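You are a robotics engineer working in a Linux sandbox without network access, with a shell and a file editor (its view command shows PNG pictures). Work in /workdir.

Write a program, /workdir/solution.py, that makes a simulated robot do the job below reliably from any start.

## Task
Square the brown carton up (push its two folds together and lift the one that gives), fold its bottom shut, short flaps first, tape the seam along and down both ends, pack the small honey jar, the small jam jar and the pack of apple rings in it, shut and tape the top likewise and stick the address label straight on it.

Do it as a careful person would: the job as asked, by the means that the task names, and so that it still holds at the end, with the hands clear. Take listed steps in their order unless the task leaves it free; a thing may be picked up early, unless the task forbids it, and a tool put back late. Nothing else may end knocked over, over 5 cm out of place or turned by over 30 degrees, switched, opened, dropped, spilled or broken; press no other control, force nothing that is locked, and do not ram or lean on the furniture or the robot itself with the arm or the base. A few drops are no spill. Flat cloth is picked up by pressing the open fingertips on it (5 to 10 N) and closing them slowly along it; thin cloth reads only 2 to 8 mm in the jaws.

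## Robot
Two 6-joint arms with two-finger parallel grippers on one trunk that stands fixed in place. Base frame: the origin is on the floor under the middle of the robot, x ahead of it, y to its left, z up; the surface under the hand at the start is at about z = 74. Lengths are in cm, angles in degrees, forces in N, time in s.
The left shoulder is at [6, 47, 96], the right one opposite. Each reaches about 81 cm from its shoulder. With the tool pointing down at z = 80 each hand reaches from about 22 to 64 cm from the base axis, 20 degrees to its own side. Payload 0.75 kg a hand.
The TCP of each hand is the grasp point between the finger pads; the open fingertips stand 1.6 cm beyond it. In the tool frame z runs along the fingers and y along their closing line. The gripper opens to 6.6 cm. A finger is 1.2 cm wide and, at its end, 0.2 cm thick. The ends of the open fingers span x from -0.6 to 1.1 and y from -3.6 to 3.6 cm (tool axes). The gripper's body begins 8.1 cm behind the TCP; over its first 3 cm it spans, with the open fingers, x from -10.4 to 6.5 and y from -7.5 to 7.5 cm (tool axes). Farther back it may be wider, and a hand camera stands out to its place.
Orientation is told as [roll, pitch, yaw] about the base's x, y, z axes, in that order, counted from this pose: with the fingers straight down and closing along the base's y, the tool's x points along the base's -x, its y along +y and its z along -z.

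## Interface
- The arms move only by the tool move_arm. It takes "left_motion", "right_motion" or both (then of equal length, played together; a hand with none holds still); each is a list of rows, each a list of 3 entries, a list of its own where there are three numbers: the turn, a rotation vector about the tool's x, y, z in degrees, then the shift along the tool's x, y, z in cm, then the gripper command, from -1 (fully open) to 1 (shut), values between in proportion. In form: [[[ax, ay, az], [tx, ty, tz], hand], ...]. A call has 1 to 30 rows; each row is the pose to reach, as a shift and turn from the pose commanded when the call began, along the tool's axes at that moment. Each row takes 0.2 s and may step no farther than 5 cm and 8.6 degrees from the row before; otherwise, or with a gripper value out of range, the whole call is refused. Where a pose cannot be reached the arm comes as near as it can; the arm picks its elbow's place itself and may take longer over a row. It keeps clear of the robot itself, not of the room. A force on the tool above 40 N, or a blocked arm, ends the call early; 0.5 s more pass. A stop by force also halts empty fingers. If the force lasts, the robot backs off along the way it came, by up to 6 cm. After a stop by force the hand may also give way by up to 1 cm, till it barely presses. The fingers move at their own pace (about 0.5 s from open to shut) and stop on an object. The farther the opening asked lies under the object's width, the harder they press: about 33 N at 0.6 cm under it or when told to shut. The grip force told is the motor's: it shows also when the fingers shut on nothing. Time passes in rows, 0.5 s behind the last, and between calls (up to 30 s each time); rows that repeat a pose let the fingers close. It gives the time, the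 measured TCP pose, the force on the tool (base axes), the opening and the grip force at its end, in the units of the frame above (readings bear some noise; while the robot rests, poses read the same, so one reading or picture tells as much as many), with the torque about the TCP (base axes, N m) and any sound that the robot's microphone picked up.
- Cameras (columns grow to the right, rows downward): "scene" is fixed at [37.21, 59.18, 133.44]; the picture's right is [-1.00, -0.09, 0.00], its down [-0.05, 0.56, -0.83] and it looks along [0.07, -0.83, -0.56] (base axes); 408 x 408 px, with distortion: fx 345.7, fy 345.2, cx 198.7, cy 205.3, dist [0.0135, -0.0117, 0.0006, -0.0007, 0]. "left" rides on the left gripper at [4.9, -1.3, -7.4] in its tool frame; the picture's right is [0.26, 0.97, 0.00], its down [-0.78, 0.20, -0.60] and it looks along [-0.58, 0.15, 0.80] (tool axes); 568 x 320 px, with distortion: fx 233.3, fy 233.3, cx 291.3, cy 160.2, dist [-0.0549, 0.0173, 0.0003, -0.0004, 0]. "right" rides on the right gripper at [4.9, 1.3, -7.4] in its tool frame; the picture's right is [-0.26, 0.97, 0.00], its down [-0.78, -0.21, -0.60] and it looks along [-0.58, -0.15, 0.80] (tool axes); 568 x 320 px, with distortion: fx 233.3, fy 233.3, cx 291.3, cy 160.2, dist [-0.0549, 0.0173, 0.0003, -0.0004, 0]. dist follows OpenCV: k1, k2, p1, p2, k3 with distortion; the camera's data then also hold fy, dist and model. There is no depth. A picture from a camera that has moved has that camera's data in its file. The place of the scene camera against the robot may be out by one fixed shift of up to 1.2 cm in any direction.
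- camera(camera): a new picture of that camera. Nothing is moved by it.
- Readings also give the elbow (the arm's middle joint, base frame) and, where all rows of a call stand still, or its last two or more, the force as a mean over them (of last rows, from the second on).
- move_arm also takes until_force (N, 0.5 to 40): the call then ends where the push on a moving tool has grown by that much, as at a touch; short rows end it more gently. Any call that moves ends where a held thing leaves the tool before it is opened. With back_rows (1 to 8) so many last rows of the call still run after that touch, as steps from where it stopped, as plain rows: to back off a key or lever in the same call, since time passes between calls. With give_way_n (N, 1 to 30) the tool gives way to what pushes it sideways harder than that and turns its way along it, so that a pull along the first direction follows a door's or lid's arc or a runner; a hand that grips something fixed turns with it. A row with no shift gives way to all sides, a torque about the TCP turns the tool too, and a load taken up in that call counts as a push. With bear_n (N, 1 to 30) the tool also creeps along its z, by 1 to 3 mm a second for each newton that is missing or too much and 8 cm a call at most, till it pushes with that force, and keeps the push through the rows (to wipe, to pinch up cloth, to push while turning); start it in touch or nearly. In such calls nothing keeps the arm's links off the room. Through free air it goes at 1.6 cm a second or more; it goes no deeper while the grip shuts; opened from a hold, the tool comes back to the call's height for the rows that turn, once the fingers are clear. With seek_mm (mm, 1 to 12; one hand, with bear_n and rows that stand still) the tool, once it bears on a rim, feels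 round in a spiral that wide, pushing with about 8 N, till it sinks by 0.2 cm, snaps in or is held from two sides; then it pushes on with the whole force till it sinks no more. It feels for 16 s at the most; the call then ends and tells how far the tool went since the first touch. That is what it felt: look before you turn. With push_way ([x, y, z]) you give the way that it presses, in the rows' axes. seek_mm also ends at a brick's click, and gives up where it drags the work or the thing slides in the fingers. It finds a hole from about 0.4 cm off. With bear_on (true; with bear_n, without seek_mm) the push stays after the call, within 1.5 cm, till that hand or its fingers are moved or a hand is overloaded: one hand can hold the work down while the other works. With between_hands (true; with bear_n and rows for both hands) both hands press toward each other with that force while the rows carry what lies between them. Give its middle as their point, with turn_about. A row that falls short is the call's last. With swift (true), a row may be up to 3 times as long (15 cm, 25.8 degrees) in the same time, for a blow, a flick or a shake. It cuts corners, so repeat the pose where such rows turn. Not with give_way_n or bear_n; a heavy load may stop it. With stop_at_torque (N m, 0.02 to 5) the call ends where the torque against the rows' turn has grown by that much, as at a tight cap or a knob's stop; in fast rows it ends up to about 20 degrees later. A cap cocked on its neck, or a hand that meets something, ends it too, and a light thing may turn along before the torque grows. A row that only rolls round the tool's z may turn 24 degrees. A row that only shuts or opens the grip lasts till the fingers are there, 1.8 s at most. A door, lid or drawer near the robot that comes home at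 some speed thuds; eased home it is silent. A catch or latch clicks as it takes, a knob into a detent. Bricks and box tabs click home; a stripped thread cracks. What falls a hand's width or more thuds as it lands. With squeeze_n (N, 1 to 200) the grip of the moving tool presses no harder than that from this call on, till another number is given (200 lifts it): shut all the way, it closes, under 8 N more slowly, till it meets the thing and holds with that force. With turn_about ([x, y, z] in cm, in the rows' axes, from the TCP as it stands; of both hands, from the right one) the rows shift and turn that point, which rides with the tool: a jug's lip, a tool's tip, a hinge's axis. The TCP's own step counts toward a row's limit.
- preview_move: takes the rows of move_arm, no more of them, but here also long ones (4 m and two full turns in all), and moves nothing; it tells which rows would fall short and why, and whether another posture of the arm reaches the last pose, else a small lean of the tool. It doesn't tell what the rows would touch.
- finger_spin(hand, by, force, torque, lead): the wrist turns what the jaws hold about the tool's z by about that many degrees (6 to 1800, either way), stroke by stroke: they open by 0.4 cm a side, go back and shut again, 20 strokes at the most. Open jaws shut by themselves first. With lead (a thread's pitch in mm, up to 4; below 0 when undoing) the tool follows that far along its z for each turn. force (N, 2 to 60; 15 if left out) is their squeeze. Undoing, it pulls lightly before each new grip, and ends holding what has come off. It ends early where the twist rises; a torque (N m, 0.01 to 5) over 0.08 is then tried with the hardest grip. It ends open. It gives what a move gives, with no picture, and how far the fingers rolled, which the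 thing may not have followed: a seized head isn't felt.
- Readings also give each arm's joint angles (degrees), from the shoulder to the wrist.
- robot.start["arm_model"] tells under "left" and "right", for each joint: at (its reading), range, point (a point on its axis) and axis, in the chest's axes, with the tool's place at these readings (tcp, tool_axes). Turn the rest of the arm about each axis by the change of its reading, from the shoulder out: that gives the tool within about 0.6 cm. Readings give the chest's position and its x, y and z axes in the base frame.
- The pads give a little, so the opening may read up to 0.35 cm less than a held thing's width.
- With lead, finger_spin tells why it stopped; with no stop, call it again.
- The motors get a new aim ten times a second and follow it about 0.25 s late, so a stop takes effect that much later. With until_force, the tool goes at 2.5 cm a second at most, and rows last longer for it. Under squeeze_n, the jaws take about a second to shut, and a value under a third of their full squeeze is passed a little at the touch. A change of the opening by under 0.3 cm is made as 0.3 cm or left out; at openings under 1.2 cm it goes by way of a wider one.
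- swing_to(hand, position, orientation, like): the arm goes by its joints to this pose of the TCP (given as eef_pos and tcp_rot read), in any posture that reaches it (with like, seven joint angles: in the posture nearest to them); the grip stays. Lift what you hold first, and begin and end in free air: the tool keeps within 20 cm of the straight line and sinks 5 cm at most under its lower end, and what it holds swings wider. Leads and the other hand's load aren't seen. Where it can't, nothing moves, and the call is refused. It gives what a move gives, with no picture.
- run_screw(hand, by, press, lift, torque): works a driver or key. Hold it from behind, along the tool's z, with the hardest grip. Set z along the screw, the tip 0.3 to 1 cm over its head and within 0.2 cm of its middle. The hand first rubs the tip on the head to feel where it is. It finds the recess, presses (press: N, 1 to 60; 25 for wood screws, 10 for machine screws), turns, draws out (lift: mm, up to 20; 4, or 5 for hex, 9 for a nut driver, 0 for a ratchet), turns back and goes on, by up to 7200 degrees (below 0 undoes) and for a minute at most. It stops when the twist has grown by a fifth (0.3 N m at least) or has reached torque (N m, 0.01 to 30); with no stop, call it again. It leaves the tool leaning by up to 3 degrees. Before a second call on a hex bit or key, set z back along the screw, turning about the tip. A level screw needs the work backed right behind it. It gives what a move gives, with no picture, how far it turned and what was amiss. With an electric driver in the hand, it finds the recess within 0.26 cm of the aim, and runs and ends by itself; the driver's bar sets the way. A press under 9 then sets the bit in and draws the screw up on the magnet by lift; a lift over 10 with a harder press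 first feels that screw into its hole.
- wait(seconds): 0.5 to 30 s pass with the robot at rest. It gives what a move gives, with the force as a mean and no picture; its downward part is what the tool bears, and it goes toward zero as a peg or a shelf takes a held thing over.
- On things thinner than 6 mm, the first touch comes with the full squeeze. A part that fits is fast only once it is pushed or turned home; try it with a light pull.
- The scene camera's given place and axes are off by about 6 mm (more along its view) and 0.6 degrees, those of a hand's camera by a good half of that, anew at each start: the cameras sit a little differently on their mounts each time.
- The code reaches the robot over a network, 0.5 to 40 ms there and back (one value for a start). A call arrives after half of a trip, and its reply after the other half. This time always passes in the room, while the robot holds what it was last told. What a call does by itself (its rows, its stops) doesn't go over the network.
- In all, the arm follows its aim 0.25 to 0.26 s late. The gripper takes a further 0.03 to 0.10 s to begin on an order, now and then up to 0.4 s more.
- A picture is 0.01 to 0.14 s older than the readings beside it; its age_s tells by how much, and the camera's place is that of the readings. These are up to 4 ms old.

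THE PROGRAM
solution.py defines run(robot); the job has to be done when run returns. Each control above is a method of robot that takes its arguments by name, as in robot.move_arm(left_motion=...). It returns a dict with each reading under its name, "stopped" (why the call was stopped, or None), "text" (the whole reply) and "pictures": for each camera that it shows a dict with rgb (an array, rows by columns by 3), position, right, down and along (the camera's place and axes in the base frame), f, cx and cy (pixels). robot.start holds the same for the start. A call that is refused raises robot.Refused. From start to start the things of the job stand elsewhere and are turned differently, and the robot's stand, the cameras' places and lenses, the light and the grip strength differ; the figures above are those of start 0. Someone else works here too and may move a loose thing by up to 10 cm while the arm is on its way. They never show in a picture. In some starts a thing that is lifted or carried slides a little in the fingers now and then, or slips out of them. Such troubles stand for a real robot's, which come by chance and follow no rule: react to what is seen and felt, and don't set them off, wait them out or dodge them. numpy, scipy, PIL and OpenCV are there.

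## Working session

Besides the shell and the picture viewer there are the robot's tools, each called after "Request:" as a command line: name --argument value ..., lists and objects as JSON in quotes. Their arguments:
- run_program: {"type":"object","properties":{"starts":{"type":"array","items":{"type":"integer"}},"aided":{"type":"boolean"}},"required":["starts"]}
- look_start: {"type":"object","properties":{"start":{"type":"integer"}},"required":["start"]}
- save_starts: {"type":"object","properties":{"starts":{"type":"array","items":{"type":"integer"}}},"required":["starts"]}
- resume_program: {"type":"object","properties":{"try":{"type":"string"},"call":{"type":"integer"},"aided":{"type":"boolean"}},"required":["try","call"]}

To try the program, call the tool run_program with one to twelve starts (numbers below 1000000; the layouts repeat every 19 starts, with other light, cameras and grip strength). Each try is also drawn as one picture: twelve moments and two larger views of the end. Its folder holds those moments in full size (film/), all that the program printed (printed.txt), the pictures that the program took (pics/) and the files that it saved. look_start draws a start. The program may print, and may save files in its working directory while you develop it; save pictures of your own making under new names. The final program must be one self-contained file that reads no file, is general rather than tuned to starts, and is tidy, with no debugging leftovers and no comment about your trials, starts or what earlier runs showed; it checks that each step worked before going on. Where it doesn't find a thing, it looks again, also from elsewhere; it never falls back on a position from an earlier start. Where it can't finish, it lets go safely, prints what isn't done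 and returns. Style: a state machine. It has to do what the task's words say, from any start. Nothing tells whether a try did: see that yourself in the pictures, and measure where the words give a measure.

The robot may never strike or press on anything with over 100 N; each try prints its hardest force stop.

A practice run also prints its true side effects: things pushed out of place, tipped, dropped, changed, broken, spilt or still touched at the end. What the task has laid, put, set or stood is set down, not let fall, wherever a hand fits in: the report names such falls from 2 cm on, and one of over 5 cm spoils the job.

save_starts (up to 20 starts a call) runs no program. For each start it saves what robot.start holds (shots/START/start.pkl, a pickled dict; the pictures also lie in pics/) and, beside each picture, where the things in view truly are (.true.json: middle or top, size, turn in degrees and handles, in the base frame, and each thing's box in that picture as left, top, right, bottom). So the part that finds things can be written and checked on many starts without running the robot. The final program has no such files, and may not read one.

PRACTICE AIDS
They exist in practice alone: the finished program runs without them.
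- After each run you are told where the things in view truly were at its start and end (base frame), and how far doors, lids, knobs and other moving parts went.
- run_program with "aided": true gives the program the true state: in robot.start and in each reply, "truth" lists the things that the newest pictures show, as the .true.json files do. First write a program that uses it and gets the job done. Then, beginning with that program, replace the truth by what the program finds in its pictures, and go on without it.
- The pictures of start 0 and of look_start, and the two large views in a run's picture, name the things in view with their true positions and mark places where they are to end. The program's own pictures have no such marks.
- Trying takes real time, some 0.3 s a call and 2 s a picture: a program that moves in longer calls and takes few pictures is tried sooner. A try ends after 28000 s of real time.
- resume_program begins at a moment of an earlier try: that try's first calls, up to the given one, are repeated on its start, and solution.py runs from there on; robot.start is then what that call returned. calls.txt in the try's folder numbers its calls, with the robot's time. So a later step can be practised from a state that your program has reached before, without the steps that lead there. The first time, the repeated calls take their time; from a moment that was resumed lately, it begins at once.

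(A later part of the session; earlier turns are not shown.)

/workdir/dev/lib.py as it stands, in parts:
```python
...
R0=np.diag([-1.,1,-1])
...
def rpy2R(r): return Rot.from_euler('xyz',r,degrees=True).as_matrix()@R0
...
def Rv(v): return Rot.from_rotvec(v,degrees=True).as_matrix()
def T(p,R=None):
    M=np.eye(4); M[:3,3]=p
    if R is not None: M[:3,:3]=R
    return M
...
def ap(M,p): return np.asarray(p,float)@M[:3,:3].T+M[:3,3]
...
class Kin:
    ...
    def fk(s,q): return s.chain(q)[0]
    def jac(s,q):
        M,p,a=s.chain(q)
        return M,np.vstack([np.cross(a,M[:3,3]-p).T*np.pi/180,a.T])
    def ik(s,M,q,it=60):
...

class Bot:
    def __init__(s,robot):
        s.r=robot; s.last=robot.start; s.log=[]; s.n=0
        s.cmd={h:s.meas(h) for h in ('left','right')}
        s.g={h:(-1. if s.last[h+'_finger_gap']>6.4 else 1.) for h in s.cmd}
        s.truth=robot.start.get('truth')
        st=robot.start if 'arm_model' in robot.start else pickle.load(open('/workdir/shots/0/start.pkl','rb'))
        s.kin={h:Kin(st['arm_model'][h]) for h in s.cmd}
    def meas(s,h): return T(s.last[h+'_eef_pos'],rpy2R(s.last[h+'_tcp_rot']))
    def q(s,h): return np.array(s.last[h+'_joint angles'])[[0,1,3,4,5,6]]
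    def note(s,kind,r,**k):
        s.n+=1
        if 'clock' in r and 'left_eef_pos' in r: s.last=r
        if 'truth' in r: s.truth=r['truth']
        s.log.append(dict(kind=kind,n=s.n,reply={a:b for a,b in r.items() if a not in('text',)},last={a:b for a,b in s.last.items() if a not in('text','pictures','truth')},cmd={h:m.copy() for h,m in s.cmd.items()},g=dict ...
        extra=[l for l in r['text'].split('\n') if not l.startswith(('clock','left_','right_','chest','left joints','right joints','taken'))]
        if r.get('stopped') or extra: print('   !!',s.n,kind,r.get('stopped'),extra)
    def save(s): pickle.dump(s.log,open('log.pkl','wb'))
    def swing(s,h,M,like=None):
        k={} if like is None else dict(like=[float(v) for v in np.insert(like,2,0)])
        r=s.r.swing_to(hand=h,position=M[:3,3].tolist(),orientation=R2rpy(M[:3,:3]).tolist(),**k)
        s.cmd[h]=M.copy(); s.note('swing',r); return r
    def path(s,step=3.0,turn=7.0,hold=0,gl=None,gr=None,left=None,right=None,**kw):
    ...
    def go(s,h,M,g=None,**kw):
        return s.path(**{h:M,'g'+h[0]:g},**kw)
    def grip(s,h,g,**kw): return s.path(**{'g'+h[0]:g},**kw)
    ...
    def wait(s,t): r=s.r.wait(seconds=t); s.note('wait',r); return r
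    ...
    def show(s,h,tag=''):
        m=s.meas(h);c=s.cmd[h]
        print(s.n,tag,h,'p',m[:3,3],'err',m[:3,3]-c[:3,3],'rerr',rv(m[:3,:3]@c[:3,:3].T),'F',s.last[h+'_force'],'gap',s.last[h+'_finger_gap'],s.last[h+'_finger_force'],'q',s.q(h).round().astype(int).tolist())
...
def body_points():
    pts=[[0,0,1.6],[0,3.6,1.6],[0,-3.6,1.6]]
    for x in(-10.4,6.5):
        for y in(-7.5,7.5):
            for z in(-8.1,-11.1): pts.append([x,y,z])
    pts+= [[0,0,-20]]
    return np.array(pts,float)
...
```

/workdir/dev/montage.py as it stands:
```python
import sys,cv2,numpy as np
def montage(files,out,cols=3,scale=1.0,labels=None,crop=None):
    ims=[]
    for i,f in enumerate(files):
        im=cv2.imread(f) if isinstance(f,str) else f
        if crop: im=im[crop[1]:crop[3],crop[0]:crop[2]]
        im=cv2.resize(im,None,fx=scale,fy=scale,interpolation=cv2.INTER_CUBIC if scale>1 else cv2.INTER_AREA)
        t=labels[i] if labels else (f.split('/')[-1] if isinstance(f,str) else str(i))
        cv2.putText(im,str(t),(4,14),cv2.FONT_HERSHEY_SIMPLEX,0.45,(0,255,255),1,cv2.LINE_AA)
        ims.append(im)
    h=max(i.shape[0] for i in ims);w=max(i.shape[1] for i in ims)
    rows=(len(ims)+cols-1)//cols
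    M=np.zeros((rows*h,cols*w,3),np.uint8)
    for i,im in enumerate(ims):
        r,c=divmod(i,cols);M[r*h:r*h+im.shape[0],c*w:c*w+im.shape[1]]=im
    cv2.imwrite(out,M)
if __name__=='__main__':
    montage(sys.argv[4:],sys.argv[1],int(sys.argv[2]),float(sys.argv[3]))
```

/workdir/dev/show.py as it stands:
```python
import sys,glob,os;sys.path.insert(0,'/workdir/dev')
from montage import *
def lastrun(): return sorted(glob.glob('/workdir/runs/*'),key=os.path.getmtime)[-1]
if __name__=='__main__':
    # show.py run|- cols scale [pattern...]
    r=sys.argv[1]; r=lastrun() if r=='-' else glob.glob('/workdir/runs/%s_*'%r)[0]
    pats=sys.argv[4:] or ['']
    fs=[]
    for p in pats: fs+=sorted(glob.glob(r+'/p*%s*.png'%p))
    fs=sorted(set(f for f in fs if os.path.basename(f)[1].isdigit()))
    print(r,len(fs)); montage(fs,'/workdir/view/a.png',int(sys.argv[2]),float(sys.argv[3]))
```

Request:
run_program --starts '[18]' --aided true

```text
start 18: the program ran to its end; ended at 35 s after 21 calls; force stops 0; side effects: parcel left is still touched; picture: runs/009_start18/film.png
truly, at the start (base frame, cm): brown carton middle [45.4, -8.2, 74.2], turned -89.0 degrees; small honey jar middle [47.6, 20.8, 78.2], turned -74.0 degrees; brown carton inside top [41.2, -8.2, 81.3], turned -89.0 degrees; small jam jar middle [40.6, 18.8, 78.2], turned -74.0 degrees; pack of apple rings middle [33.5, 16.8, 78.3], turned -74.0 degrees; address label middle [57.8, 16.5, 81.5], turned -90.0 degrees; brown carton left bottom flap middle [37.3, -5.2, 74.8], turned to 0.0 degrees (shut 90.0, open 0.0); brown carton front bottom flap middle [37.0, -8.3, 74.2], turned to 0.0 degrees (shut 90.0, open 0.0); brown carton back bottom flap middle [37.1, -22.2, 75.1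], turned to 0.0 degrees (shut 90.0, open 0.0); brown carton left wall middle [45.3, -5.2, 74.8], turned to 2.0 degrees (shut 90.0, open 0.0); brown carton right bottom flap middle [37.5, -25.3, 74.4], turned to -0.0 degrees (shut 90.0, open 0.0); brown carton back wall middle [45.5, -22.2, 75.1], turned to 178.0 degrees (shut 90.0, open 0.0); farm goods board middle [40.6, 18.8, 74.4], turned -74.0 degrees; brown carton right wall middle [45.5, -25.2, 74.4], turned to 2.0 degrees (shut 90.0, open 0.0); brown carton left top flap middle [53.3, -5.1, 74.8], turned to 0.0 degrees (shut 90.0, open 0.0); brown carton front top flap middle [53.8, -8.1, 74.2], turned to 0.0 degrees (shut 90.0, open 0.0)
truly, at the end (base frame, cm): brown carton middle [46.0, -15.9, 74.2], turned -84.0 degrees; small honey jar middle [47.6, 20.8, 78.2], turned -74.0 degrees; brown carton inside top [41.8, -16.4, 81.3], turned -84.0 degrees; small jam jar middle [40.6, 18.8, 78.2], turned -74.0 degrees; pack of apple rings middle [33.5, 16.8, 78.3], turned -74.0 degrees; address label middle [57.8, 16.5, 81.5], turned -90.0 degrees; brown carton left wall middle [45.6, -12.9, 74.8], turned to 2.0 degrees (shut 90.0, open 0.0); brown carton left bottom flap middle [37.7, -13.8, 74.8], turned to 0.0 degrees (shut 90.0, open 0.0); brown carton left top flap middle [53.6, -12.0, 74.8], turned to 0.0 degrees (shut 90.0, open 0.0); brown carton front bottom flap middle [37.6, -16.8, 74.2], turned to 0.0 degrees (shut 90.0, open 0.0); brown carton front top flap middle [54.3, -15.0, 74.2], turned to 0.0 degrees (shut 90.0, open 0.0); red tape gun middle [46.4, -44.5, 76.9], turned -21.0 degrees; brown carton right wall middle [47.8, -32.8, 74.4], turned to 2.0 degrees (shut 90.0, open 0.0); brown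 carton right bottom flap middle [39.9, -33.7, 74.4], turned to -0.0 degrees (shut 90.0, open 0.0); brown carton back wall middle [47.5, -29.8, 75.1], turned to 178.0 degrees (shut 90.0, open 0.0); brown carton back bottom flap middle [39.2, -30.7, 75.1], turned to 0.0 degrees (shut 90.0, open 0.0)
truly, parts that move: brown carton left bottom flap turns from 90 (shut) to 0 (open) degrees: 0 at the start, 0 to 0 on the way, 0 at the end; brown carton front bottom flap turns from 90 (shut) to 0 (open) degrees: 0 at the start, 0 to 0 on the way, 0 at the end; brown carton back bottom flap turns from 90 (shut) to 0 (open) degrees: 0 at the start, 0 to 0 on the way, 0 at the end; brown carton left wall turns from 90 (shut) to 0 (open) degrees: 2 at the start, 2 to 2 on the way, 2 at the end; brown carton right bottom flap turns from 90 (shut) to 0 (open) degrees: -0 at the start, -0 to -0 on the way, -0 at the end; brown carton back wall turns from 90 (shut) to 0 (open) degrees: 178 at the start, 178 to 178 on the way, 178 at the end; brown carton right wall turns from 90 (shut) to 0 (open) degrees: 2 at the start, 2 to 2 on the way, 2 at the end; brown carton left top flap turns from 90 (shut) to 0 (open) degrees: 0 at the start, 0 to 0 on the way, 0 at the end
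12 0.7 ] rerr [ 0.24 -0.09  0.21] F [-11.8, 11.9, 2.3] gap 6.6 0.0 q [48, 62, 44, 6, 68, -43]
9  right p [ 45.13 -32.9   79.09] err [-0.69 -0.41 -1.1 ] rerr [-0.61  1.64 -0.57] F [0.3, 0.6, -5.3] gap 6.6 0.1 q [13, 28, 106, 20, 45, -92]
9 20 t=13 Fb=0 Lb=0 Rb=-0 Ft=0 Lt=0 Rt=-0 Bw=178 Lw=2 Rw=2 ([45.3, -8.3, 74.2], -89.0, 0) [41.1, -8.3, 81.3]
11  left p [45.37 -0.38 76.71] err [ 0.11 -0.04  0.86] rerr [-0.01 -0.2   0.05] F [-11.1, 12.9, 3.3] gap 6.6 0.0 q [48, 62, 44, 9, 64, -45]
11  right p [ 45.27 -32.87  82.33] err [-0.55 -0.38 -1.1 ] rerr [-0.61  1.64 -0.77] F [0.7, -0.3, -5.2] gap 6.6 0.2 q [13, 24, 105, 19, 50, -89]
11 35 t=14 Bb=0 Fb=0 Lb=0 Rb=-0 Ft=0 Lt=0 Bw=178 Lw=2 Rw=2 ([45.3, -8.3, 74.2], -89.0, 0) [41.1, -8.3, 81.3]
12  left p [45.96 -2.57 76.81] err [0.66 0.03 1.03] rerr [-0.55 -0.66  0.37] F [10.5, -6.7, 9.0] gap 6.6 0.0 q [47, 62, 48, 18, 55, -51]
12  right p [ 45.32 -32.88  85.13] err [-0.5  -0.39 -0.99] rerr [-0.61  1.64 -0.57] F [-0.2, 0.2, -5.2] gap 6.6 0.0 q [13, 21, 104, 18, 54, -88]
12 50 t=16 Bb=0 Fb=0 Lb=0 Rb=-0 Ft=0 Lt=0 Bw=178 Lw=2 Rw=2 ([45.7, -10.4, 74.2], -89.0, 0) [41.5, -10.5, 81.3]
13  left p [45.65 -5.5  76.97] err [ 0.3  -0.02  1.29] rerr [-0.11 -0.51  0.31] F [-9.8, 10.9, 7.0] gap 6.6 0.1 q [47, 63, 48, 28, 48, -57]
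13  right p [ 45.41 -32.79  86.99] err [-0.41 -0.3  -1.1 ] rerr [-0.61  1.74 -0.74] F [0.7, -0.2, -5.0] gap 6.6 0.1 q [13, 20, 103, 17, 58, -86]
13 65 t=17 Bb=0 Fb=0 Lb=0 Rb=-0 Ft=0 Lt=0 Bw=178 Lw=2 Rw=2 ([45.6, -12.2, 74.2], -87.0, 0) [41.4, -12.4, 81.3]
15  left p [46.05 -8.64 77.05] err [0.64 0.14 1.51] rerr [-0.66 -0.46  0.39] F [-7.4, 11.5, 8.7] gap 6.6 0.1 q [47, 67, 44, 39, 43, -65]
15  right p [ 45.53 -32.78  88.15] err [-0.29 -0.29 -1.04] rerr [-0.51  1.64 -0.67] F [0.5, 0.1, -5.4] gap 6.6 0.0 q [13, 19, 102, 17, 59, -86]
15 80 t=19 Bb=0 Fb=0 Lb=0 Rb=-0 Ft=0 Lt=0 Rt=-0 Bw=178 Lw=2 Rw=2 ([45.9, -14.6, 74.2], -85.0, 0) 
16  left p [ 46.12 -10.66  77.05] err [0.67 0.44 1.61] rerr [-0.59 -0.55  0.49] F [-9.3, 13.2, 9.3] gap 6.6 0.0 q [47, 70, 40, 47, 41, -70]
16  right p [ 45.53 -32.76  88.31] err [-0.29 -0.27 -1.09] rerr [-0.51  1.64 -0.57] F [0.3, 0.4, -5.5] gap 6.6 0.0 q [13, 18, 101, 17, 60, -86]
16 90 t=20 Bb=0 Fb=0 Lb=0 Rb=-0 Bt=0 Ft=0 Lt=0 Bw=178 Lw=2 Rw=2 ([46.0, -15.9, 74.2], -84.0, 0) 
19 rel t=25 Bb=0 Lb=0 Rb=-0 Bt=0 Ft=0 Lt=0 Rt=-0 Bw=178 Lw=2 Rw=2 ([46.0, -15.9, 74.2], -84.0, 0) 
21 10s t=35 Bb=0 Fb=0 Lb=0 Rb=-0 Ft=0 Lt=0 Bw=178 Lw=2 Rw=2 ([46.0, -15.9, 74.2], -84.0, 0) [41.8, -16.4, 81.3]
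```

```bash
cd /workdir; head -22 runs/009_start18/printed.txt | cut -c1-200; python3 dev/show.py 009 3 0.9
```

```text
1  left p [45.42  3.75 79.16] err [ 0.23 -0.24  0.77] rerr [-0.09 -0.6   0.15] F [3.5, -3.3, 2.5] gap 6.6 0.0 q [47, 57, 50, 3, 69, -43]
1  right p [ 46.03 -34.19  79.  ] err [0.17 0.3  0.65] rerr [ 0.91 -0.37 -0.01] F [1.5, -0.2, 2.8] gap 6.6 0.0 q [10, 28, 107, 23, 44, -97]
   !! 2 move stopped in row 9 (left hand): the force on the tool changed by as much as was asked; the commanded pose now lies on the row's line, as far along as the tool got ["stopped in row 9 (left h
2 table left p [45.31  3.85 75.75] err [0. 0. 0.] rerr [0. 0. 0.] F [-6.0, 6.5, -0.2] gap 6.6 0.1 q [47, 60, 51, 3, 66, -44]
   !! 3 move stopped in row 8 (right hand): the force on the tool changed by as much as was asked; the commanded pose now lies on the row's line, as far along as the tool got ["stopped in row 8 (right
3 table right p [ 46.06 -33.96  76.3 ] err [0. 0. 0.] rerr [0. 0. 0.] F [-0.3, 1.4, 0.7] gap 6.6 0.2 q [11, 32, 107, 24, 40, -100]
0.3853274226715513 0.9477038431952991
4  left p [45.3   3.87 75.73] err [ 0.11 -0.12 -0.15] rerr [ 0.1  -0.3  -0.17] F [11.9, -12.4, 1.0] gap 6.56 0.1 q [47, 60, 51, 3, 66, -44]
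4  right p [ 45.92 -34.25  76.32] err [ 0.06  0.24 -0.08] rerr [0.1 0.  0.1] F [3.6, 4.3, 0.0] gap 6.6 0.0 q [11, 32, 107, 23, 41, -98]
7  left p [45.39  2.01 76.53] err [0.17 0.02 0.65] rerr [-0.49 -0.41 -0.26] F [-11.5, 13.7, 1.8] gap 6.6 0.2 q [48, 63, 43, 4, 70, -43]
7  right p [ 45.49 -32.95  76.37] err [-0.33 -0.46 -0.03] rerr [-0.31  0.67 -0.72] F [-3.2, -1.6, -0.6] gap 6.6 0.0 q [13, 32, 107, 22, 41, -94]
7  t=11 Fb=0 Lb=0 Rb=-0 Ft=0 Lt=0 Rt=-0 Bw=178 Lw=2 Rw=2 ([45.3, -8.1, 74.2], -89.0, 0) [41.1, -8.2, 81.3]
8  left p [45.48  1.77 76.49] err [ 0.25 -0.05  0.61] rerr [-0.13 -0.5  -0.04] F [11.3, -9.9, 6.8] gap 6.6 0.0 q [48, 62, 44, 4, 68, -43]
8  right p [ 45.24 -32.96  77.32] err [-0.58 -0.47 -1.01] rerr [-0.61  1.54 -0.69] F [1.2, 1.0, -5.1] gap 6.6 0.0 q [13, 31, 107, 21, 43, -93]
8 10 t=12 Fb=0 Lb=0 Rb=-0 Ft=0 Lt=0 Rt=-0 Bw=178 Lw=2 Rw=2 ([45.3, -8.1, 74.2], -89.0, 0) [41.1, -8.2, 81.3]
9  left p [45.3   1.35 76.57] err [0.06 0.12 0.7 ] rerr [ 0.24 -0.09  0.21] F [-11.8, 11.9, 2.3] gap 6.6 0.0 q [48, 62, 44, 6, 68, -43]
9  right p [ 45.13 -32.9   79.09] err [-0.69 -0.41 -1.1 ] rerr [-0.61  1.64 -0.57] F [0.3, 0.6, -5.3] gap 6.6 0.1 q [13, 28, 106, 20, 45, -92]
9 20 t=13 Fb=0 Lb=0 Rb=-0 Ft=0 Lt=0 Rt=-0 Bw=178 Lw=2 Rw=2 ([45.3, -8.3, 74.2], -89.0, 0) [41.1, -8.3, 81.3]
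11  left p [45.37 -0.38 76.71] err [ 0.11 -0.04  0.86] rerr [-0.01 -0.2   0.05] F [-11.1, 12.9, 3.3] gap 6.6 0.0 q [48, 62, 44, 9, 64, -45]
11  right p [ 45.27 -32.87  82.33] err [-0.55 -0.38 -1.1 ] rerr [-0.61  1.64 -0.77] F [0.7, -0.3, -5.2] gap 6.6 0.2 q [13, 24, 105, 19, 50, -89]
11 35 t=14 Bb=0 Fb=0 Lb=0 Rb=-0 Ft=0 Lt=0 Bw=178 Lw=2 Rw=2 ([45.3, -8.3, 74.2], -89.0, 0) [41.1, -8.3, 81.3]
12  left p [45.96 -2.57 76.81] err [0.66 0.03 1.03] rerr [-0.55 -0.66  0.37] F [10.5, -6.7, 9.0] gap 6.6 0.0 q [47, 62, 48, 18, 55, -51]
/workdir/runs/009_start18 6
```

View /workdir/view/a.png

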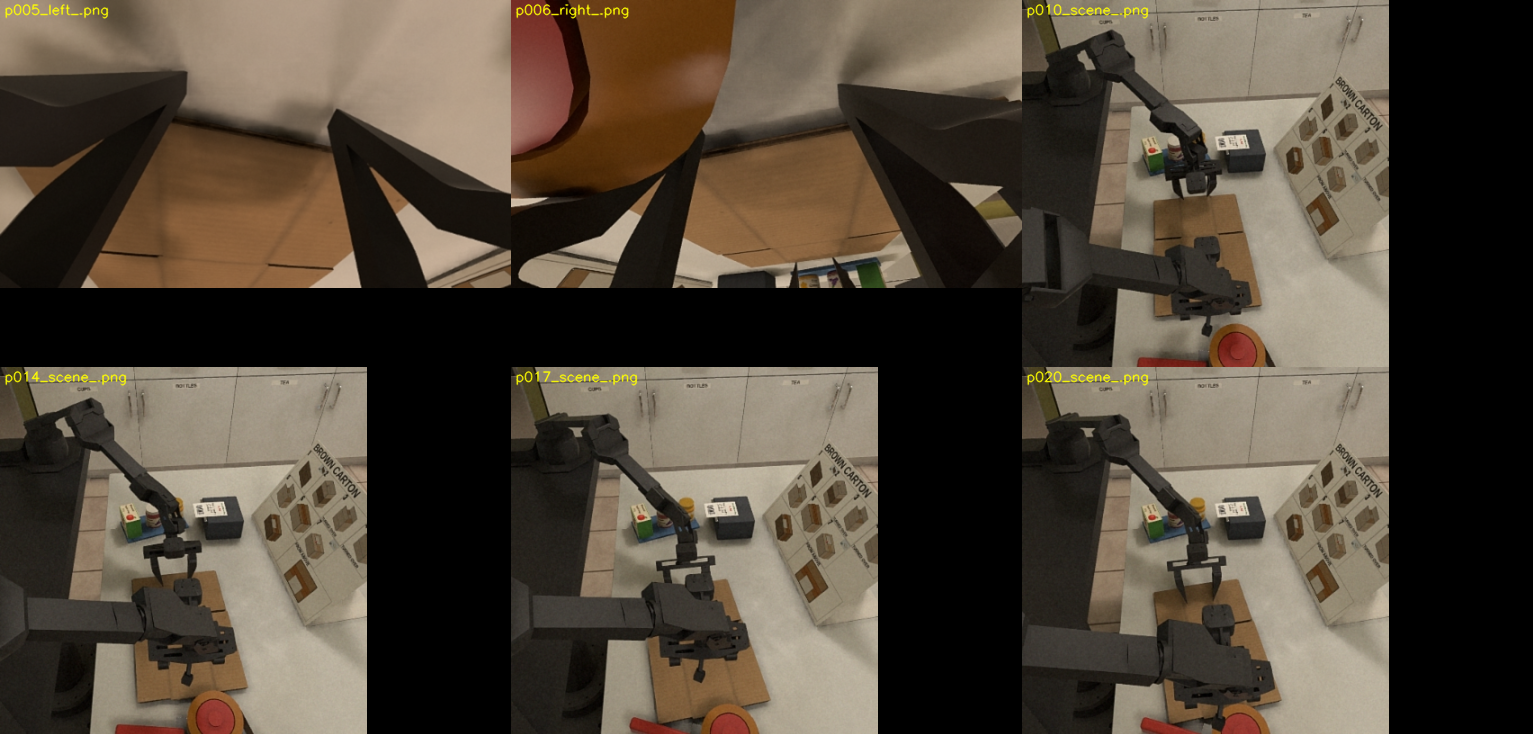

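```bash
cd /workdir; grep -m1 '!! 2' runs/009_start18/printed.txt; python3 - <<'E'
s=open('dev/lib.py').read()
s=s.replace("if r.get('stopped') or extra: print('   !!',s.n,kind,r.get('stopped'),extra)","if extra: print('   !!',s.n,kind,' | '.join(extra)[:s.wide])")
s=s.replace("class Bot:\n","class Bot:\n    wide=150\n")
open('dev/lib.py','w').write(s)
E
cat > solution.py <<'E'
import sys; sys.path.insert(0,'/workdir/dev')
from lib import *
def run(robot):
    b=Bot(robot)
    try: main(b)
    finally: b.save()
def main(b):
    rng=np.random.default_rng(0)
    for k,(pl,pr) in enumerate([([40,22,95],[40,-35,95]),([48,5,92],[45,-22,90]),([30,10,90],[30,-20,100])]):
        Ml=T(pl,rpy2R([0,-10*k,-30*k])); Mr=T(pr,rpy2R([0,-10*k,30*k]))
        b.swing('left',Ml); b.swing('right',Mr)
        for i in range(22):
            s=3 if i<12 else .7
            P=lambda M:T(M[:3,3]+rng.uniform(-s,s,3),Rv(rng.uniform(-2*s,2*s,3))@M[:3,:3])
            b.path(left=P(Ml),right=P(Mr),step=rng.choice([.5,3]))
        b.wait(3)
E
```

```text
   !! 2 move stopped in row 9 (left hand): the force on the tool changed by as much as was asked; the commanded pose now lies on the row's line, as far along as the tool got ["stopped in row 9 (left hand): the force on the tool changed by as much as was asked; the commanded pose now lies on the row's line, as far along as the tool got"]
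```

Request:
run_program --starts '[18,5]'

```text
start 18: the program ran to its end; ended at 102 s after 75 calls; force stops 0; side effects: none; picture: runs/010_start18/film.png
truly, at the start (base frame, cm): brown carton middle [45.4, -8.2, 74.2], turned -89.0 degrees; small honey jar middle [47.6, 20.8, 78.2], turned -74.0 degrees; brown carton inside top [41.2, -8.2, 81.3], turned -89.0 degrees; small jam jar middle [40.6, 18.8, 78.2], turned -74.0 degrees; pack of apple rings middle [33.5, 16.8, 78.3], turned -74.0 degrees; address label middle [57.8, 16.5, 81.5], turned -90.0 degrees; brown carton left bottom flap middle [37.3, -5.2, 74.8], turned to 0.0 degrees (shut 90.0, open 0.0); brown carton front bottom flap middle [37.0, -8.3, 74.2], turned to 0.0 degrees (shut 90.0, open 0.0); brown carton back bottom flap middle [37.1, -22.2, 75.1], turned to 0.0 degrees (shut 90.0, open 0.0); brown carton left wall middle [45.3, -5.2, 74.8], turned to 2.0 degrees (shut 90.0, open 0.0); brown carton right bottom flap middle [37.5, -25.3, 74.4], turned to -0.0 degrees (shut 90.0, open 0.0); brown carton back wall middle [45.5, -22.2, 75.1], turned to 178.0 degrees (shut 90.0, open 0.0); farm goods board middle [40.6, 18.8, 74.4], turned -74.0 degrees; brown carton right wall middle [45.5, -25.2, 74.4], turned to 2.0 degrees (shut 90.0, open 0.0); brown carton left top flap middle [53.3, -5.1, 74.8], turned to 0.0 degrees (shut 90.0, open 0.0); brown carton front top flap middle [53.8, -8.1, 74.2], turned to 0.0 degrees (shut 90.0, open 0.0)
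truly, at the end (base frame, cm): brown carton middle [45.4, -8.2, 74.2], turned -89.0 degrees; small honey jar middle [47.6, 20.8, 78.2], turned -74.0 degrees; brown carton inside top [41.2, -8.2, 81.3], turned -89.0 degrees; small jam jar middle [40.6, 18.8, 78.2], turned -74.0 degrees; pack of apple rings middle [33.5, 16.8, 78.3], turned -74.0 degrees; address label middle [57.8, 16.5, 81.5], turned -90.0 degrees; farm goods board middle [40.6, 18.8, 74.4], turned -74.0 degrees; brown carton left bottom flap middle [37.3, -5.2, 74.8], turned to 0.0 degrees (shut 90.0, open 0.0); brown carton front bottom flap middle [37.0, -8.3, 74.2], turned to 0.0 degrees (shut 90.0, open 0.0); brown carton back bottom flap middle [37.1, -22.2, 75.1], turned to 0.0 degrees (shut 90.0, open 0.0); brown carton left wall middle [45.3, -5.2, 74.8], turned to 2.0 degrees (shut 90.0, open 0.0); brown carton right bottom flap middle [37.5, -25.3, 74.4], turned to -0.0 degrees (shut 90.0, open 0.0); brown carton back wall middle [45.5, -22.2, 75.1], turned to 178.0 degrees (shut 90.0, open 0.0); brown carton right wall middle [45.5, -25.2, 74.4], turned to 2.0 degrees (shut 90.0, open 0.0); brown carton left top flap middle [53.3, -5.1, 74.8], turned to 0.0 degrees (shut 90.0, open 0.0); brown carton back top flap middle [53.9, -22.1, 75.1], turned to 0.0 degrees (shut 90.0, open 0.0)
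truly, parts that move: brown carton left bottom flap turns from 90 (shut) to 0 (open) degrees: 0 at the start, 0 to 0 on the way, 0 at the end; brown carton front bottom flap turns from 90 (shut) to 0 (open) degrees: 0 at the start, 0 to 0 on the way, 0 at the end; brown carton back bottom flap turns from 90 (shut) to 0 (open) degrees: 0 at the start, 0 to 0 on the way, 0 at the end; brown carton left wall turns from 90 (shut) to 0 (open) degrees: 2 at the start, 2 to 2 on the way, 2 at the end; brown carton right bottom flap turns from 90 (shut) to 0 (open) degrees: -0 at the start, -0 to -0 on the way, -0 at the end; brown carton back wall turns from 90 (shut) to 0 (open) degrees: 178 at the start, 178 to 178 on the way, 178 at the end; brown carton right wall turns from 90 (shut) to 0 (open) degrees: 2 at the start, 2 to 2 on the way, 2 at the end; brown carton left top flap turns from 90 (shut) to 0 (open) degrees: 0 at the start, 0 to 0 on the way, 0 at the end
   !! 28 move left hand out of reach, approached as far as the arm can: row 7 (row 7: the arm is stretched; short by 0.3 cm and 1.0 degrees)
   !! 34 move left hand out of reach, approached as far as the arm can: row 2 (row 2: the arm is stretched; short by 0.6 cm and 1.0 degrees)

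start 5: the program ran to its end; ended at 102 s after 75 calls; force stops 0; side effects: none; picture: runs/010_start5/film.png
truly, at the start (base frame, cm): brown carton middle [53.9, -19.5, 74.2], turned -92.0 degrees; small honey jar middle [51.8, 6.0, 78.2], turned -119.0 degrees; brown carton inside top [49.7, -19.4, 81.3], turned -92.0 degrees; small jam jar middle [45.4, 9.5, 78.2], turned -119.0 degrees; pack of apple rings middle [39.0, 13.1, 78.3], turned -119.0 degrees; address label middle [63.1, 9.8, 81.5], turned -111.0 degrees; brown carton front bottom flap middle [45.5, -19.3, 74.2], turned to 0.0 degrees (shut 90.0, open 0.0); brown carton left bottom flap middle [46.0, -16.3, 74.8], turned to 0.0 degrees (shut 90.0, open 0.0); brown carton back bottom flap middle [45.1, -33.3, 75.1], turned to 0.0 degrees (shut 90.0, open 0.0); brown carton left wall middle [53.9, -16.5, 74.8], turned to 2.0 degrees (shut 90.0, open 0.0); brown carton back wall middle [53.5, -33.5, 75.1], turned to 178.0 degrees (shut 90.0, open 0.0); brown carton left top flap middle [61.9, -16.8, 74.8], turned to 0.0 degrees (shut 90.0, open 0.0); brown carton front top flap middle [62.2, -19.8, 74.2], turned to 0.0 degrees (shut 90.0, open 0.0); brown carton back top flap middle [61.9, -33.8, 75.1], turned to 0.0 degrees (shut 90.0, open 0.0); red tape gun middle [50.6, -53.7, 76.9], turned 2.0 degrees; farm goods board middle [45.4, 9.5, 74.4], turned -119.0 degrees
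truly, at the end (base frame, cm): brown carton middle [53.9, -19.5, 74.2], turned -92.0 degrees; small honey jar middle [51.8, 6.0, 78.2], turned -119.0 degrees; brown carton inside top [49.7, -19.4, 81.3], turned -92.0 degrees; small jam jar middle [45.4, 9.5, 78.2], turned -119.0 degrees; pack of apple rings middle [39.0, 13.1, 78.3], turned -119.0 degrees; address label middle [63.1, 9.8, 81.5], turned -111.0 degrees; farm goods board middle [45.4, 9.5, 74.4], turned -119.0 degrees; brown carton left bottom flap middle [46.0, -16.3, 74.8], turned to 0.0 degrees (shut 90.0, open 0.0); brown carton front bottom flap middle [45.5, -19.3, 74.2], turned to 0.0 degrees (shut 90.0, open 0.0); brown carton back bottom flap middle [45.1, -33.3, 75.1], turned to 0.0 degrees (shut 90.0, open 0.0); brown carton left wall middle [53.9, -16.5, 74.8], turned to 2.0 degrees (shut 90.0, open 0.0); brown carton back wall middle [53.5, -33.5, 75.1], turned to 178.0 degrees (shut 90.0, open 0.0); label feeder middle [66.4, 8.6, 77.7], turned -111.0 degrees; brown carton left top flap middle [61.9, -16.8, 74.8], turned to 0.0 degrees (shut 90.0, open 0.0); brown carton front top flap middle [62.2, -19.8, 74.2], turned to 0.0 degrees (shut 90.0, open 0.0); brown carton back top flap middle [61.9, -33.8, 75.1], turned to 0.0 degrees (shut 90.0, open 0.0)
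truly, parts that move: brown carton front bottom flap turns from 90 (shut) to 0 (open) degrees: 0 at the start, 0 to 0 on the way, 0 at the end; brown carton left bottom flap turns from 90 (shut) to 0 (open) degrees: 0 at the start, 0 to 0 on the way, 0 at the end; brown carton back bottom flap turns from 90 (shut) to 0 (open) degrees: 0 at the start, 0 to 0 on the way, 0 at the end; brown carton left wall turns from 90 (shut) to 0 (open) degrees: 2 at the start, 2 to 2 on the way, 2 at the end; brown carton back wall turns from 90 (shut) to 0 (open) degrees: 178 at the start, 178 to 178 on the way, 178 at the end; brown carton left top flap turns from 90 (shut) to 0 (open) degrees: 0 at the start, 0 to 0 on the way, 0 at the end; brown carton front top flap turns from 90 (shut) to 0 (open) degrees: 0 at the start, 0 to 0 on the way, 0 at the end; brown carton back top flap turns from 90 (shut) to 0 (open) degrees: 0 at the start, 0 to 0 on the way, 0 at the end
   !! 28 move left hand out of reach, approached as far as the arm can: row 7 (row 7: the arm is stretched; short by 0.4 cm and 1.0 degrees)
   !! 34 move left hand out of reach, approached as far as the arm can: row 2 (row 2: the arm is stretched; short by 0.6 cm and 1.0 degrees)
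   !! 37 move left hand out of reach, approached as far as the arm can: row 14 (row 14: the arm is stretched; short by 0.3 cm and 1.0 degrees)
```

```bash
cd /workdir; cat > dev/sysid.py <<'E'
import sys; sys.path.insert(0,'/workdir/dev')
from lib import *
for st in (18,5):
  log=pickle.load(open(f'runs/010_start{st}/log.pkl','rb'))
  S=pickle.load(open(f'shots/{st}/start.pkl','rb'))
  for h in('left','right'):
    m=S['arm_model'][h]; k=Kin(m); p=np.array(m['point'])
    print(st,h,'links',np.linalg.norm(p[3]-p[1]).round(3),np.linalg.norm(p[5]-p[3]).round(3),np.linalg.norm(np.array(m['tcp'])-p[5]).round(3),p[1],S['chest position'])
    rows=[];prev=None
    for e in log:
        l=e['last']; q=np.array(l[h+'_joint angles'])[[0,1,3,4,5,6]]
        M=T(l[h+'_eef_pos'],rpy2R(l[h+'_tcp_rot']))
        qm,_=k.ik(M,q); qc,er=k.ik(e['cmd'][h],q)
        _,J=k.jac(qm); J=J.copy(); J[:3]*=180/np.pi/100
        tau=J.T@np.r_[l[h+'_force'],l[h+'_wrist_torque']]
        if prev is not None and not (h=='left' and 26<e['n']<52): rows.append(np.r_[qm-q,qc-qm,qm-prev,tau])
        prev=qm
    r=np.array(rows)
    print(' ik-vs-read',r[:,:6].mean(0),r[:,:6].std(0))
    for j in range(6):
        e,d,t=r[:,6+j],r[:,12+j],r[:,18+j]
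        up,dn,no=d>.25,d<-.25,abs(d)<.1
        a=np.polyfit(e,t,1)
        print('  j%d up %.2f+-%.2f dn %.2f+-%.2f  stuck n=%d  tau=%.2f*e+%.2f res %.2f'%(j,e[up].mean(),e[up].std(),e[dn].mean(),e[dn].std(),no.sum(),*a,np.std(t-np.polyval(a,e))))
E
python3 dev/sysid.py
```

```text
18 left links 30.583 29.997 19.972 [ 6. 47.  0.] [0.0, -0.01, 96.01]
 ik-vs-read [-0.01  0.    0.01  0.   -0.01 -0.02] [0.03 0.04 0.05 0.05 0.05 0.07]
  j0 up 0.15+-0.14 dn -0.19+-0.18  stuck n=10  tau=-0.35*e+-0.03 res 0.28
  j1 up -0.18+-0.17 dn -2.20+-0.16  stuck n=17  tau=0.08*e+0.45 res 0.92
  j2 up 0.25+-0.34 dn -0.84+-0.27  stuck n=3  tau=-3.96*e+-1.06 res 1.16
  j3 up 0.23+-0.29 dn -0.31+-0.19  stuck n=7  tau=-0.01*e+-0.02 res 0.10
  j4 up 0.26+-0.23 dn -0.39+-0.28  stuck n=4  tau=0.42*e+-0.12 res 1.46
  j5 up 0.42+-0.18 dn -0.31+-0.33  stuck n=5  tau=0.00*e+0.00 res 0.03
18 right links 30.584 29.999 19.971 [  6. -47.   0.] [0.0, -0.01, 96.01]
 ik-vs-read [-0.01  0.    0.01  0.01 -0.01 -0.02] [0.04 0.03 0.04 0.05 0.05 0.07]
  j0 up 0.20+-0.16 dn -0.20+-0.15  stuck n=6  tau=-0.46*e+-0.01 res 0.24
  j1 up 0.23+-0.24 dn -1.92+-0.15  stuck n=22  tau=-0.03*e+0.22 res 0.62
  j2 up -0.15+-0.49 dn -1.15+-0.39  stuck n=8  tau=-2.51*e+-1.71 res 1.38
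  j3 up 0.53+-0.41 dn 0.00+-0.37  stuck n=6  tau=-0.04*e+0.00 res 0.11
  j4 up 0.42+-0.23 dn -0.25+-0.21  stuck n=7  tau=1.51*e+-0.23 res 1.08
  j5 up 0.25+-0.26 dn -0.32+-0.25  stuck n=5  tau=0.02*e+-0.01 res 0.03
5 left links 30.587 30.006 19.975 [ 6. 47.  0.] [-0.01, -0.01, 96.01]
 ik-vs-read [-0.02 -0.    0.02  0.01 -0.01 -0.01] [0.04 0.04 0.05 0.06 0.05 0.06]
  j0 up 0.18+-0.08 dn -0.20+-0.12  stuck n=8  tau=-0.67*e+-0.01 res 0.27
  j1 up -0.09+-0.26 dn -2.22+-0.19  stuck n=20  tau=0.07*e+0.53 res 0.79
  j2 up 0.09+-0.25 dn -0.93+-0.36  stuck n=4  tau=-3.53*e+-1.41 res 1.35
  j3 up 0.31+-0.17 dn -0.24+-0.20  stuck n=8  tau=-0.08*e+-0.02 res 0.12
  j4 up 0.34+-0.32 dn -0.33+-0.25  stuck n=3  tau=0.55*e+-0.13 res 1.37
  j5 up 0.20+-0.25 dn -0.19+-0.20  stuck n=2  tau=0.02*e+-0.00 res 0.03
5 right links 30.588 30.004 19.971 [  6. -47.   0.] [-0.01, -0.01, 96.01]
 ik-vs-read [ 0.01 -0.01  0.01  0.    0.    0.  ] [0.04 0.03 0.04 0.04 0.05 0.06]
  j0 up 0.24+-0.11 dn -0.31+-0.16  stuck n=8  tau=-0.65*e+-0.04 res 0.22
  j1 up 0.16+-0.22 dn -1.83+-0.17  stuck n=21  tau=-0.04*e+0.25 res 0.64
  j2 up -0.23+-0.42 dn -1.12+-0.38  stuck n=9  tau=-2.53*e+-1.74 res 1.44
  j3 up 0.54+-0.37 dn -0.02+-0.34  stuck n=7  tau=0.00*e+-0.01 res 0.12
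  j4 up 0.40+-0.25 dn -0.19+-0.23  stuck n=4  tau=1.45*e+-0.26 res 1.09
  j5 up 0.24+-0.19 dn -0.30+-0.25  stuck n=6  tau=0.01*e+-0.00 res 0.03
```

```bash
cd /workdir
cat > solution.py <<'E'
import sys; sys.path.insert(0,'/workdir/dev')
from lib import *
def run(robot):
    b=Bot(robot)
    try: main(b)
    finally: b.save()
def main(b):
    rng=np.random.default_rng(1)
    b.swing('left',T([25,40,100],R0)); b.swing('right',T([25,-40,100],R0))
    for i in range(70):
        W={}
        for h in('left','right'):
            k=b.kin[h]
            for _ in range(3000):
                q=np.clip(b.q(h)+rng.uniform(-1,1,6)*[15,20,25,30,30,40],[-20,-15,25,-95,20,-100],[25,65,135,95,110,100]); M=k.fk(q)
                P=ap(M,body_points())
                if P[:,2].min()>86 and 24<P[:,0].min() and P[:,0].max()<66 and abs(P[:,1]).min()>14 and abs(P[:,1]).max()<68 and abs(q-b.q(h)).min()>4: break
            q0,_=k.ik(b.cmd[h],b.q(h)); W[h]=[k.fk(q0+(q-q0)*s) for s in np.linspace(.125,1,8)]
        b.path(left=W['left'],right=W['right'])
    b.swing('right',T([50,-55,90],R0)); b.grip('right',1)
    b.swing('left',T([45,40,90],R0)); b.grip('left',1)
    for z in (77,76,75,74.5,74,73.5,73,72.5,73,74,75,76):
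        b.go('left',T([45,40,z],R0),hold=2); b.show('left')
    b.go('left',T([45,40,73],R0),hold=2)
    for y in (41,42,44,46):
        b.go('left',T([45,y,73],R0),hold=2); b.show('left')
E
```

```text
(no output)
```

Request:
run_program --starts '[18]' --aided true

```text
start 18: the program ran to its end; ended at 219 s after 93 calls; force stops 10, the hardest at 59 N; side effects: none; picture: runs/011_start18/film.png
truly, at the start (base frame, cm): brown carton middle [45.4, -8.2, 74.2], turned -89.0 degrees; small honey jar middle [47.6, 20.8, 78.2], turned -74.0 degrees; brown carton inside top [41.2, -8.2, 81.3], turned -89.0 degrees; small jam jar middle [40.6, 18.8, 78.2], turned -74.0 degrees; pack of apple rings middle [33.5, 16.8, 78.3], turned -74.0 degrees; address label middle [57.8, 16.5, 81.5], turned -90.0 degrees; brown carton left bottom flap middle [37.3, -5.2, 74.8], turned to 0.0 degrees (shut 90.0, open 0.0); brown carton front bottom flap middle [37.0, -8.3, 74.2], turned to 0.0 degrees (shut 90.0, open 0.0); brown carton back bottom flap middle [37.1, -22.2, 75.1], turned to 0.0 degrees (shut 90.0, open 0.0); brown carton left wall middle [45.3, -5.2, 74.8], turned to 2.0 degrees (shut 90.0, open 0.0); brown carton right bottom flap middle [37.5, -25.3, 74.4], turned to -0.0 degrees (shut 90.0, open 0.0); brown carton back wall middle [45.5, -22.2, 75.1], turned to 178.0 degrees (shut 90.0, open 0.0); farm goods board middle [40.6, 18.8, 74.4], turned -74.0 degrees; brown carton right wall middle [45.5, -25.2, 74.4], turned to 2.0 degrees (shut 90.0, open 0.0); brown carton left top flap middle [53.3, -5.1, 74.8], turned to 0.0 degrees (shut 90.0, open 0.0); brown carton front top flap middle [53.8, -8.1, 74.2], turned to 0.0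 degrees (shut 90.0, open 0.0)
truly, at the end (base frame, cm): brown carton middle [45.4, -8.2, 74.2], turned -89.0 degrees; small honey jar middle [47.6, 20.8, 78.2], turned -74.0 degrees; brown carton inside top [41.2, -8.2, 81.3], turned -89.0 degrees; small jam jar middle [40.6, 18.8, 78.2], turned -74.0 degrees; pack of apple rings middle [33.5, 16.8, 78.3], turned -74.0 degrees; address label middle [57.8, 16.5, 81.5], turned -90.0 degrees; red tape gun middle [46.2, -42.2, 76.9], turned -10.0 degrees; farm goods board middle [40.6, 18.8, 74.4], turned -74.0 degrees; label feeder middle [61.3, 16.5, 77.7], turned -90.0 degrees; brown carton right wall middle [45.5, -25.2, 74.4], turned to 2.0 degrees (shut 90.0, open 0.0); brown carton right top flap middle [53.5, -25.1, 74.4], turned to -0.0 degrees (shut 90.0, open 0.0); brown carton right bottom flap middle [37.5, -25.3, 74.4], turned to -0.0 degrees (shut 90.0, open 0.0); brown carton back wall middle [45.5, -22.2, 75.1], turned to 178.0 degrees (shut 90.0, open 0.0); brown carton back top flap middle [53.9, -22.1, 75.1], turned to 0.0 degrees (shut 90.0, open 0.0); brown carton back bottom flap middle [37.1, -22.2, 75.1], turned to 0.0 degrees (shut 90.0, open 0.0); Boskoop tray of the fruit rack middle [32.9, -91.5, 70.8], slid to 0.0 (shut 0.0, open 24.0)
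truly, parts that move: brown carton left bottom flap turns from 90 (shut) to 0 (open) degrees: 0 at the start, 0 to 0 on the way, 0 at the end; brown carton front bottom flap turns from 90 (shut) to 0 (open) degrees: 0 at the start, 0 to 0 on the way, 0 at the end; brown carton back bottom flap turns from 90 (shut) to 0 (open) degrees: 0 at the start, 0 to 0 on the way, 0 at the end; brown carton left wall turns from 90 (shut) to 0 (open) degrees: 2 at the start, 2 to 2 on the way, 2 at the end; brown carton right bottom flap turns from 90 (shut) to 0 (open) degrees: -0 at the start, -0 to -0 on the way, -0 at the end; brown carton back wall turns from 90 (shut) to 0 (open) degrees: 178 at the start, 178 to 178 on the way, 178 at the end; brown carton right wall turns from 90 (shut) to 0 (open) degrees: 2 at the start, 2 to 2 on the way, 2 at the end; brown carton left top flap turns from 90 (shut) to 0 (open) degrees: 0 at the start, 0 to 0 on the way, 0 at the end
rr [0. 0. 0.] F [-3.5, 1.7, 6.7] gap 0.0 0.1 q [10, 31, 110, -1, 39, 10]
   !! 84 move stops so far: 4, the hardest at 59 N | stopped in row 3 (left hand): the force on the tool passed its limit at 59 N (the readings are from after the s
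84  left p [45.02 40.11 75.58] err [0. 0. 0.] rerr [0. 0. 0.] F [-3.1, 1.0, 8.8] gap 0.0 0.1 q [10, 31, 110, -1, 39, 11]
   !! 85 move stops so far: 5, the hardest at 59 N | stopped in row 3 (left hand): the force on the tool passed its limit at 49 N (the readings are from after the s
85  left p [45.04 40.11 75.58] err [0. 0. 0.] rerr [0. 0. 0.] F [-3.0, -0.1, 7.5] gap 0.0 0.0 q [10, 31, 110, 0, 39, 10]
   !! 86 move stops so far: 5, the hardest at 59 N
86  left p [45.09 40.14 75.55] err [0.09 0.14 1.55] rerr [-0.2 -0.5 -0.3] F [-16.4, 4.1, 33.1] gap 0.0 0.1 q [10, 31, 110, 0, 39, 9]
   !! 87 move stops so far: 5, the hardest at 59 N
87  left p [45.07 40.13 75.57] err [0.07 0.13 0.57] rerr [-0.2 -0.4 -0.3] F [-10.2, 3.1, 15.9] gap 0.0 0.2 q [10, 31, 110, 0, 39, 9]
   !! 88 move stops so far: 5, the hardest at 59 N
88  left p [44.89 40.15 75.63] err [-0.11  0.15 -0.37] rerr [-0.2  0.1 -0.2] F [0.0, 0.5, -2.0] gap 0.0 0.0 q [10, 31, 110, 0, 40, 9]
   !! 89 move stops so far: 6, the hardest at 59 N | stopped in row 3 (left hand): the force on the tool passed its limit at 50 N (the readings are from after the s
   !! 90 move stops so far: 7, the hardest at 59 N | stopped in row 3 (left hand): the force on the tool passed its limit at 49 N (the readings are from after the s
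90  left p [45.02 40.14 75.58] err [0. 0. 0.] rerr [0. 0. 0.] F [-2.8, 0.5, 7.4] gap 0.0 0.0 q [10, 31, 110, 0, 39, 9]
   !! 91 move stops so far: 8, the hardest at 59 N | stopped in row 3 (left hand): the force on the tool passed its limit at 57 N (the readings are from after the s
91  left p [45.08 40.17 75.62] err [0. 0. 0.] rerr [0. 0. 0.] F [-5.3, -1.0, 5.3] gap 0.07 1.4 q [10, 31, 110, 1, 38, 8]
   !! 92 move stops so far: 9, the hardest at 59 N | stopped in row 3 (left hand): the force on the tool passed its limit at 52 N (the readings are from after the s
92  left p [45.24 40.63 75.63] err [0. 0. 0.] rerr [0. 0. 0.] F [-3.6, 1.0, 4.3] gap 0.17 0.0 q [9, 30, 110, 2, 38, 6]
   !! 93 move stops so far: 10, the hardest at 59 N | stopped in row 3 (left hand): the force on the tool passed its limit at 42 N (the readings are from after the 
93  left p [45.5  41.49 75.64] err [0. 0. 0.] rerr [0. 0. 0.] F [-2.1, 1.3, 0.5] gap 0.0 0.1 q [7, 30, 111, 2, 37, 4]
```

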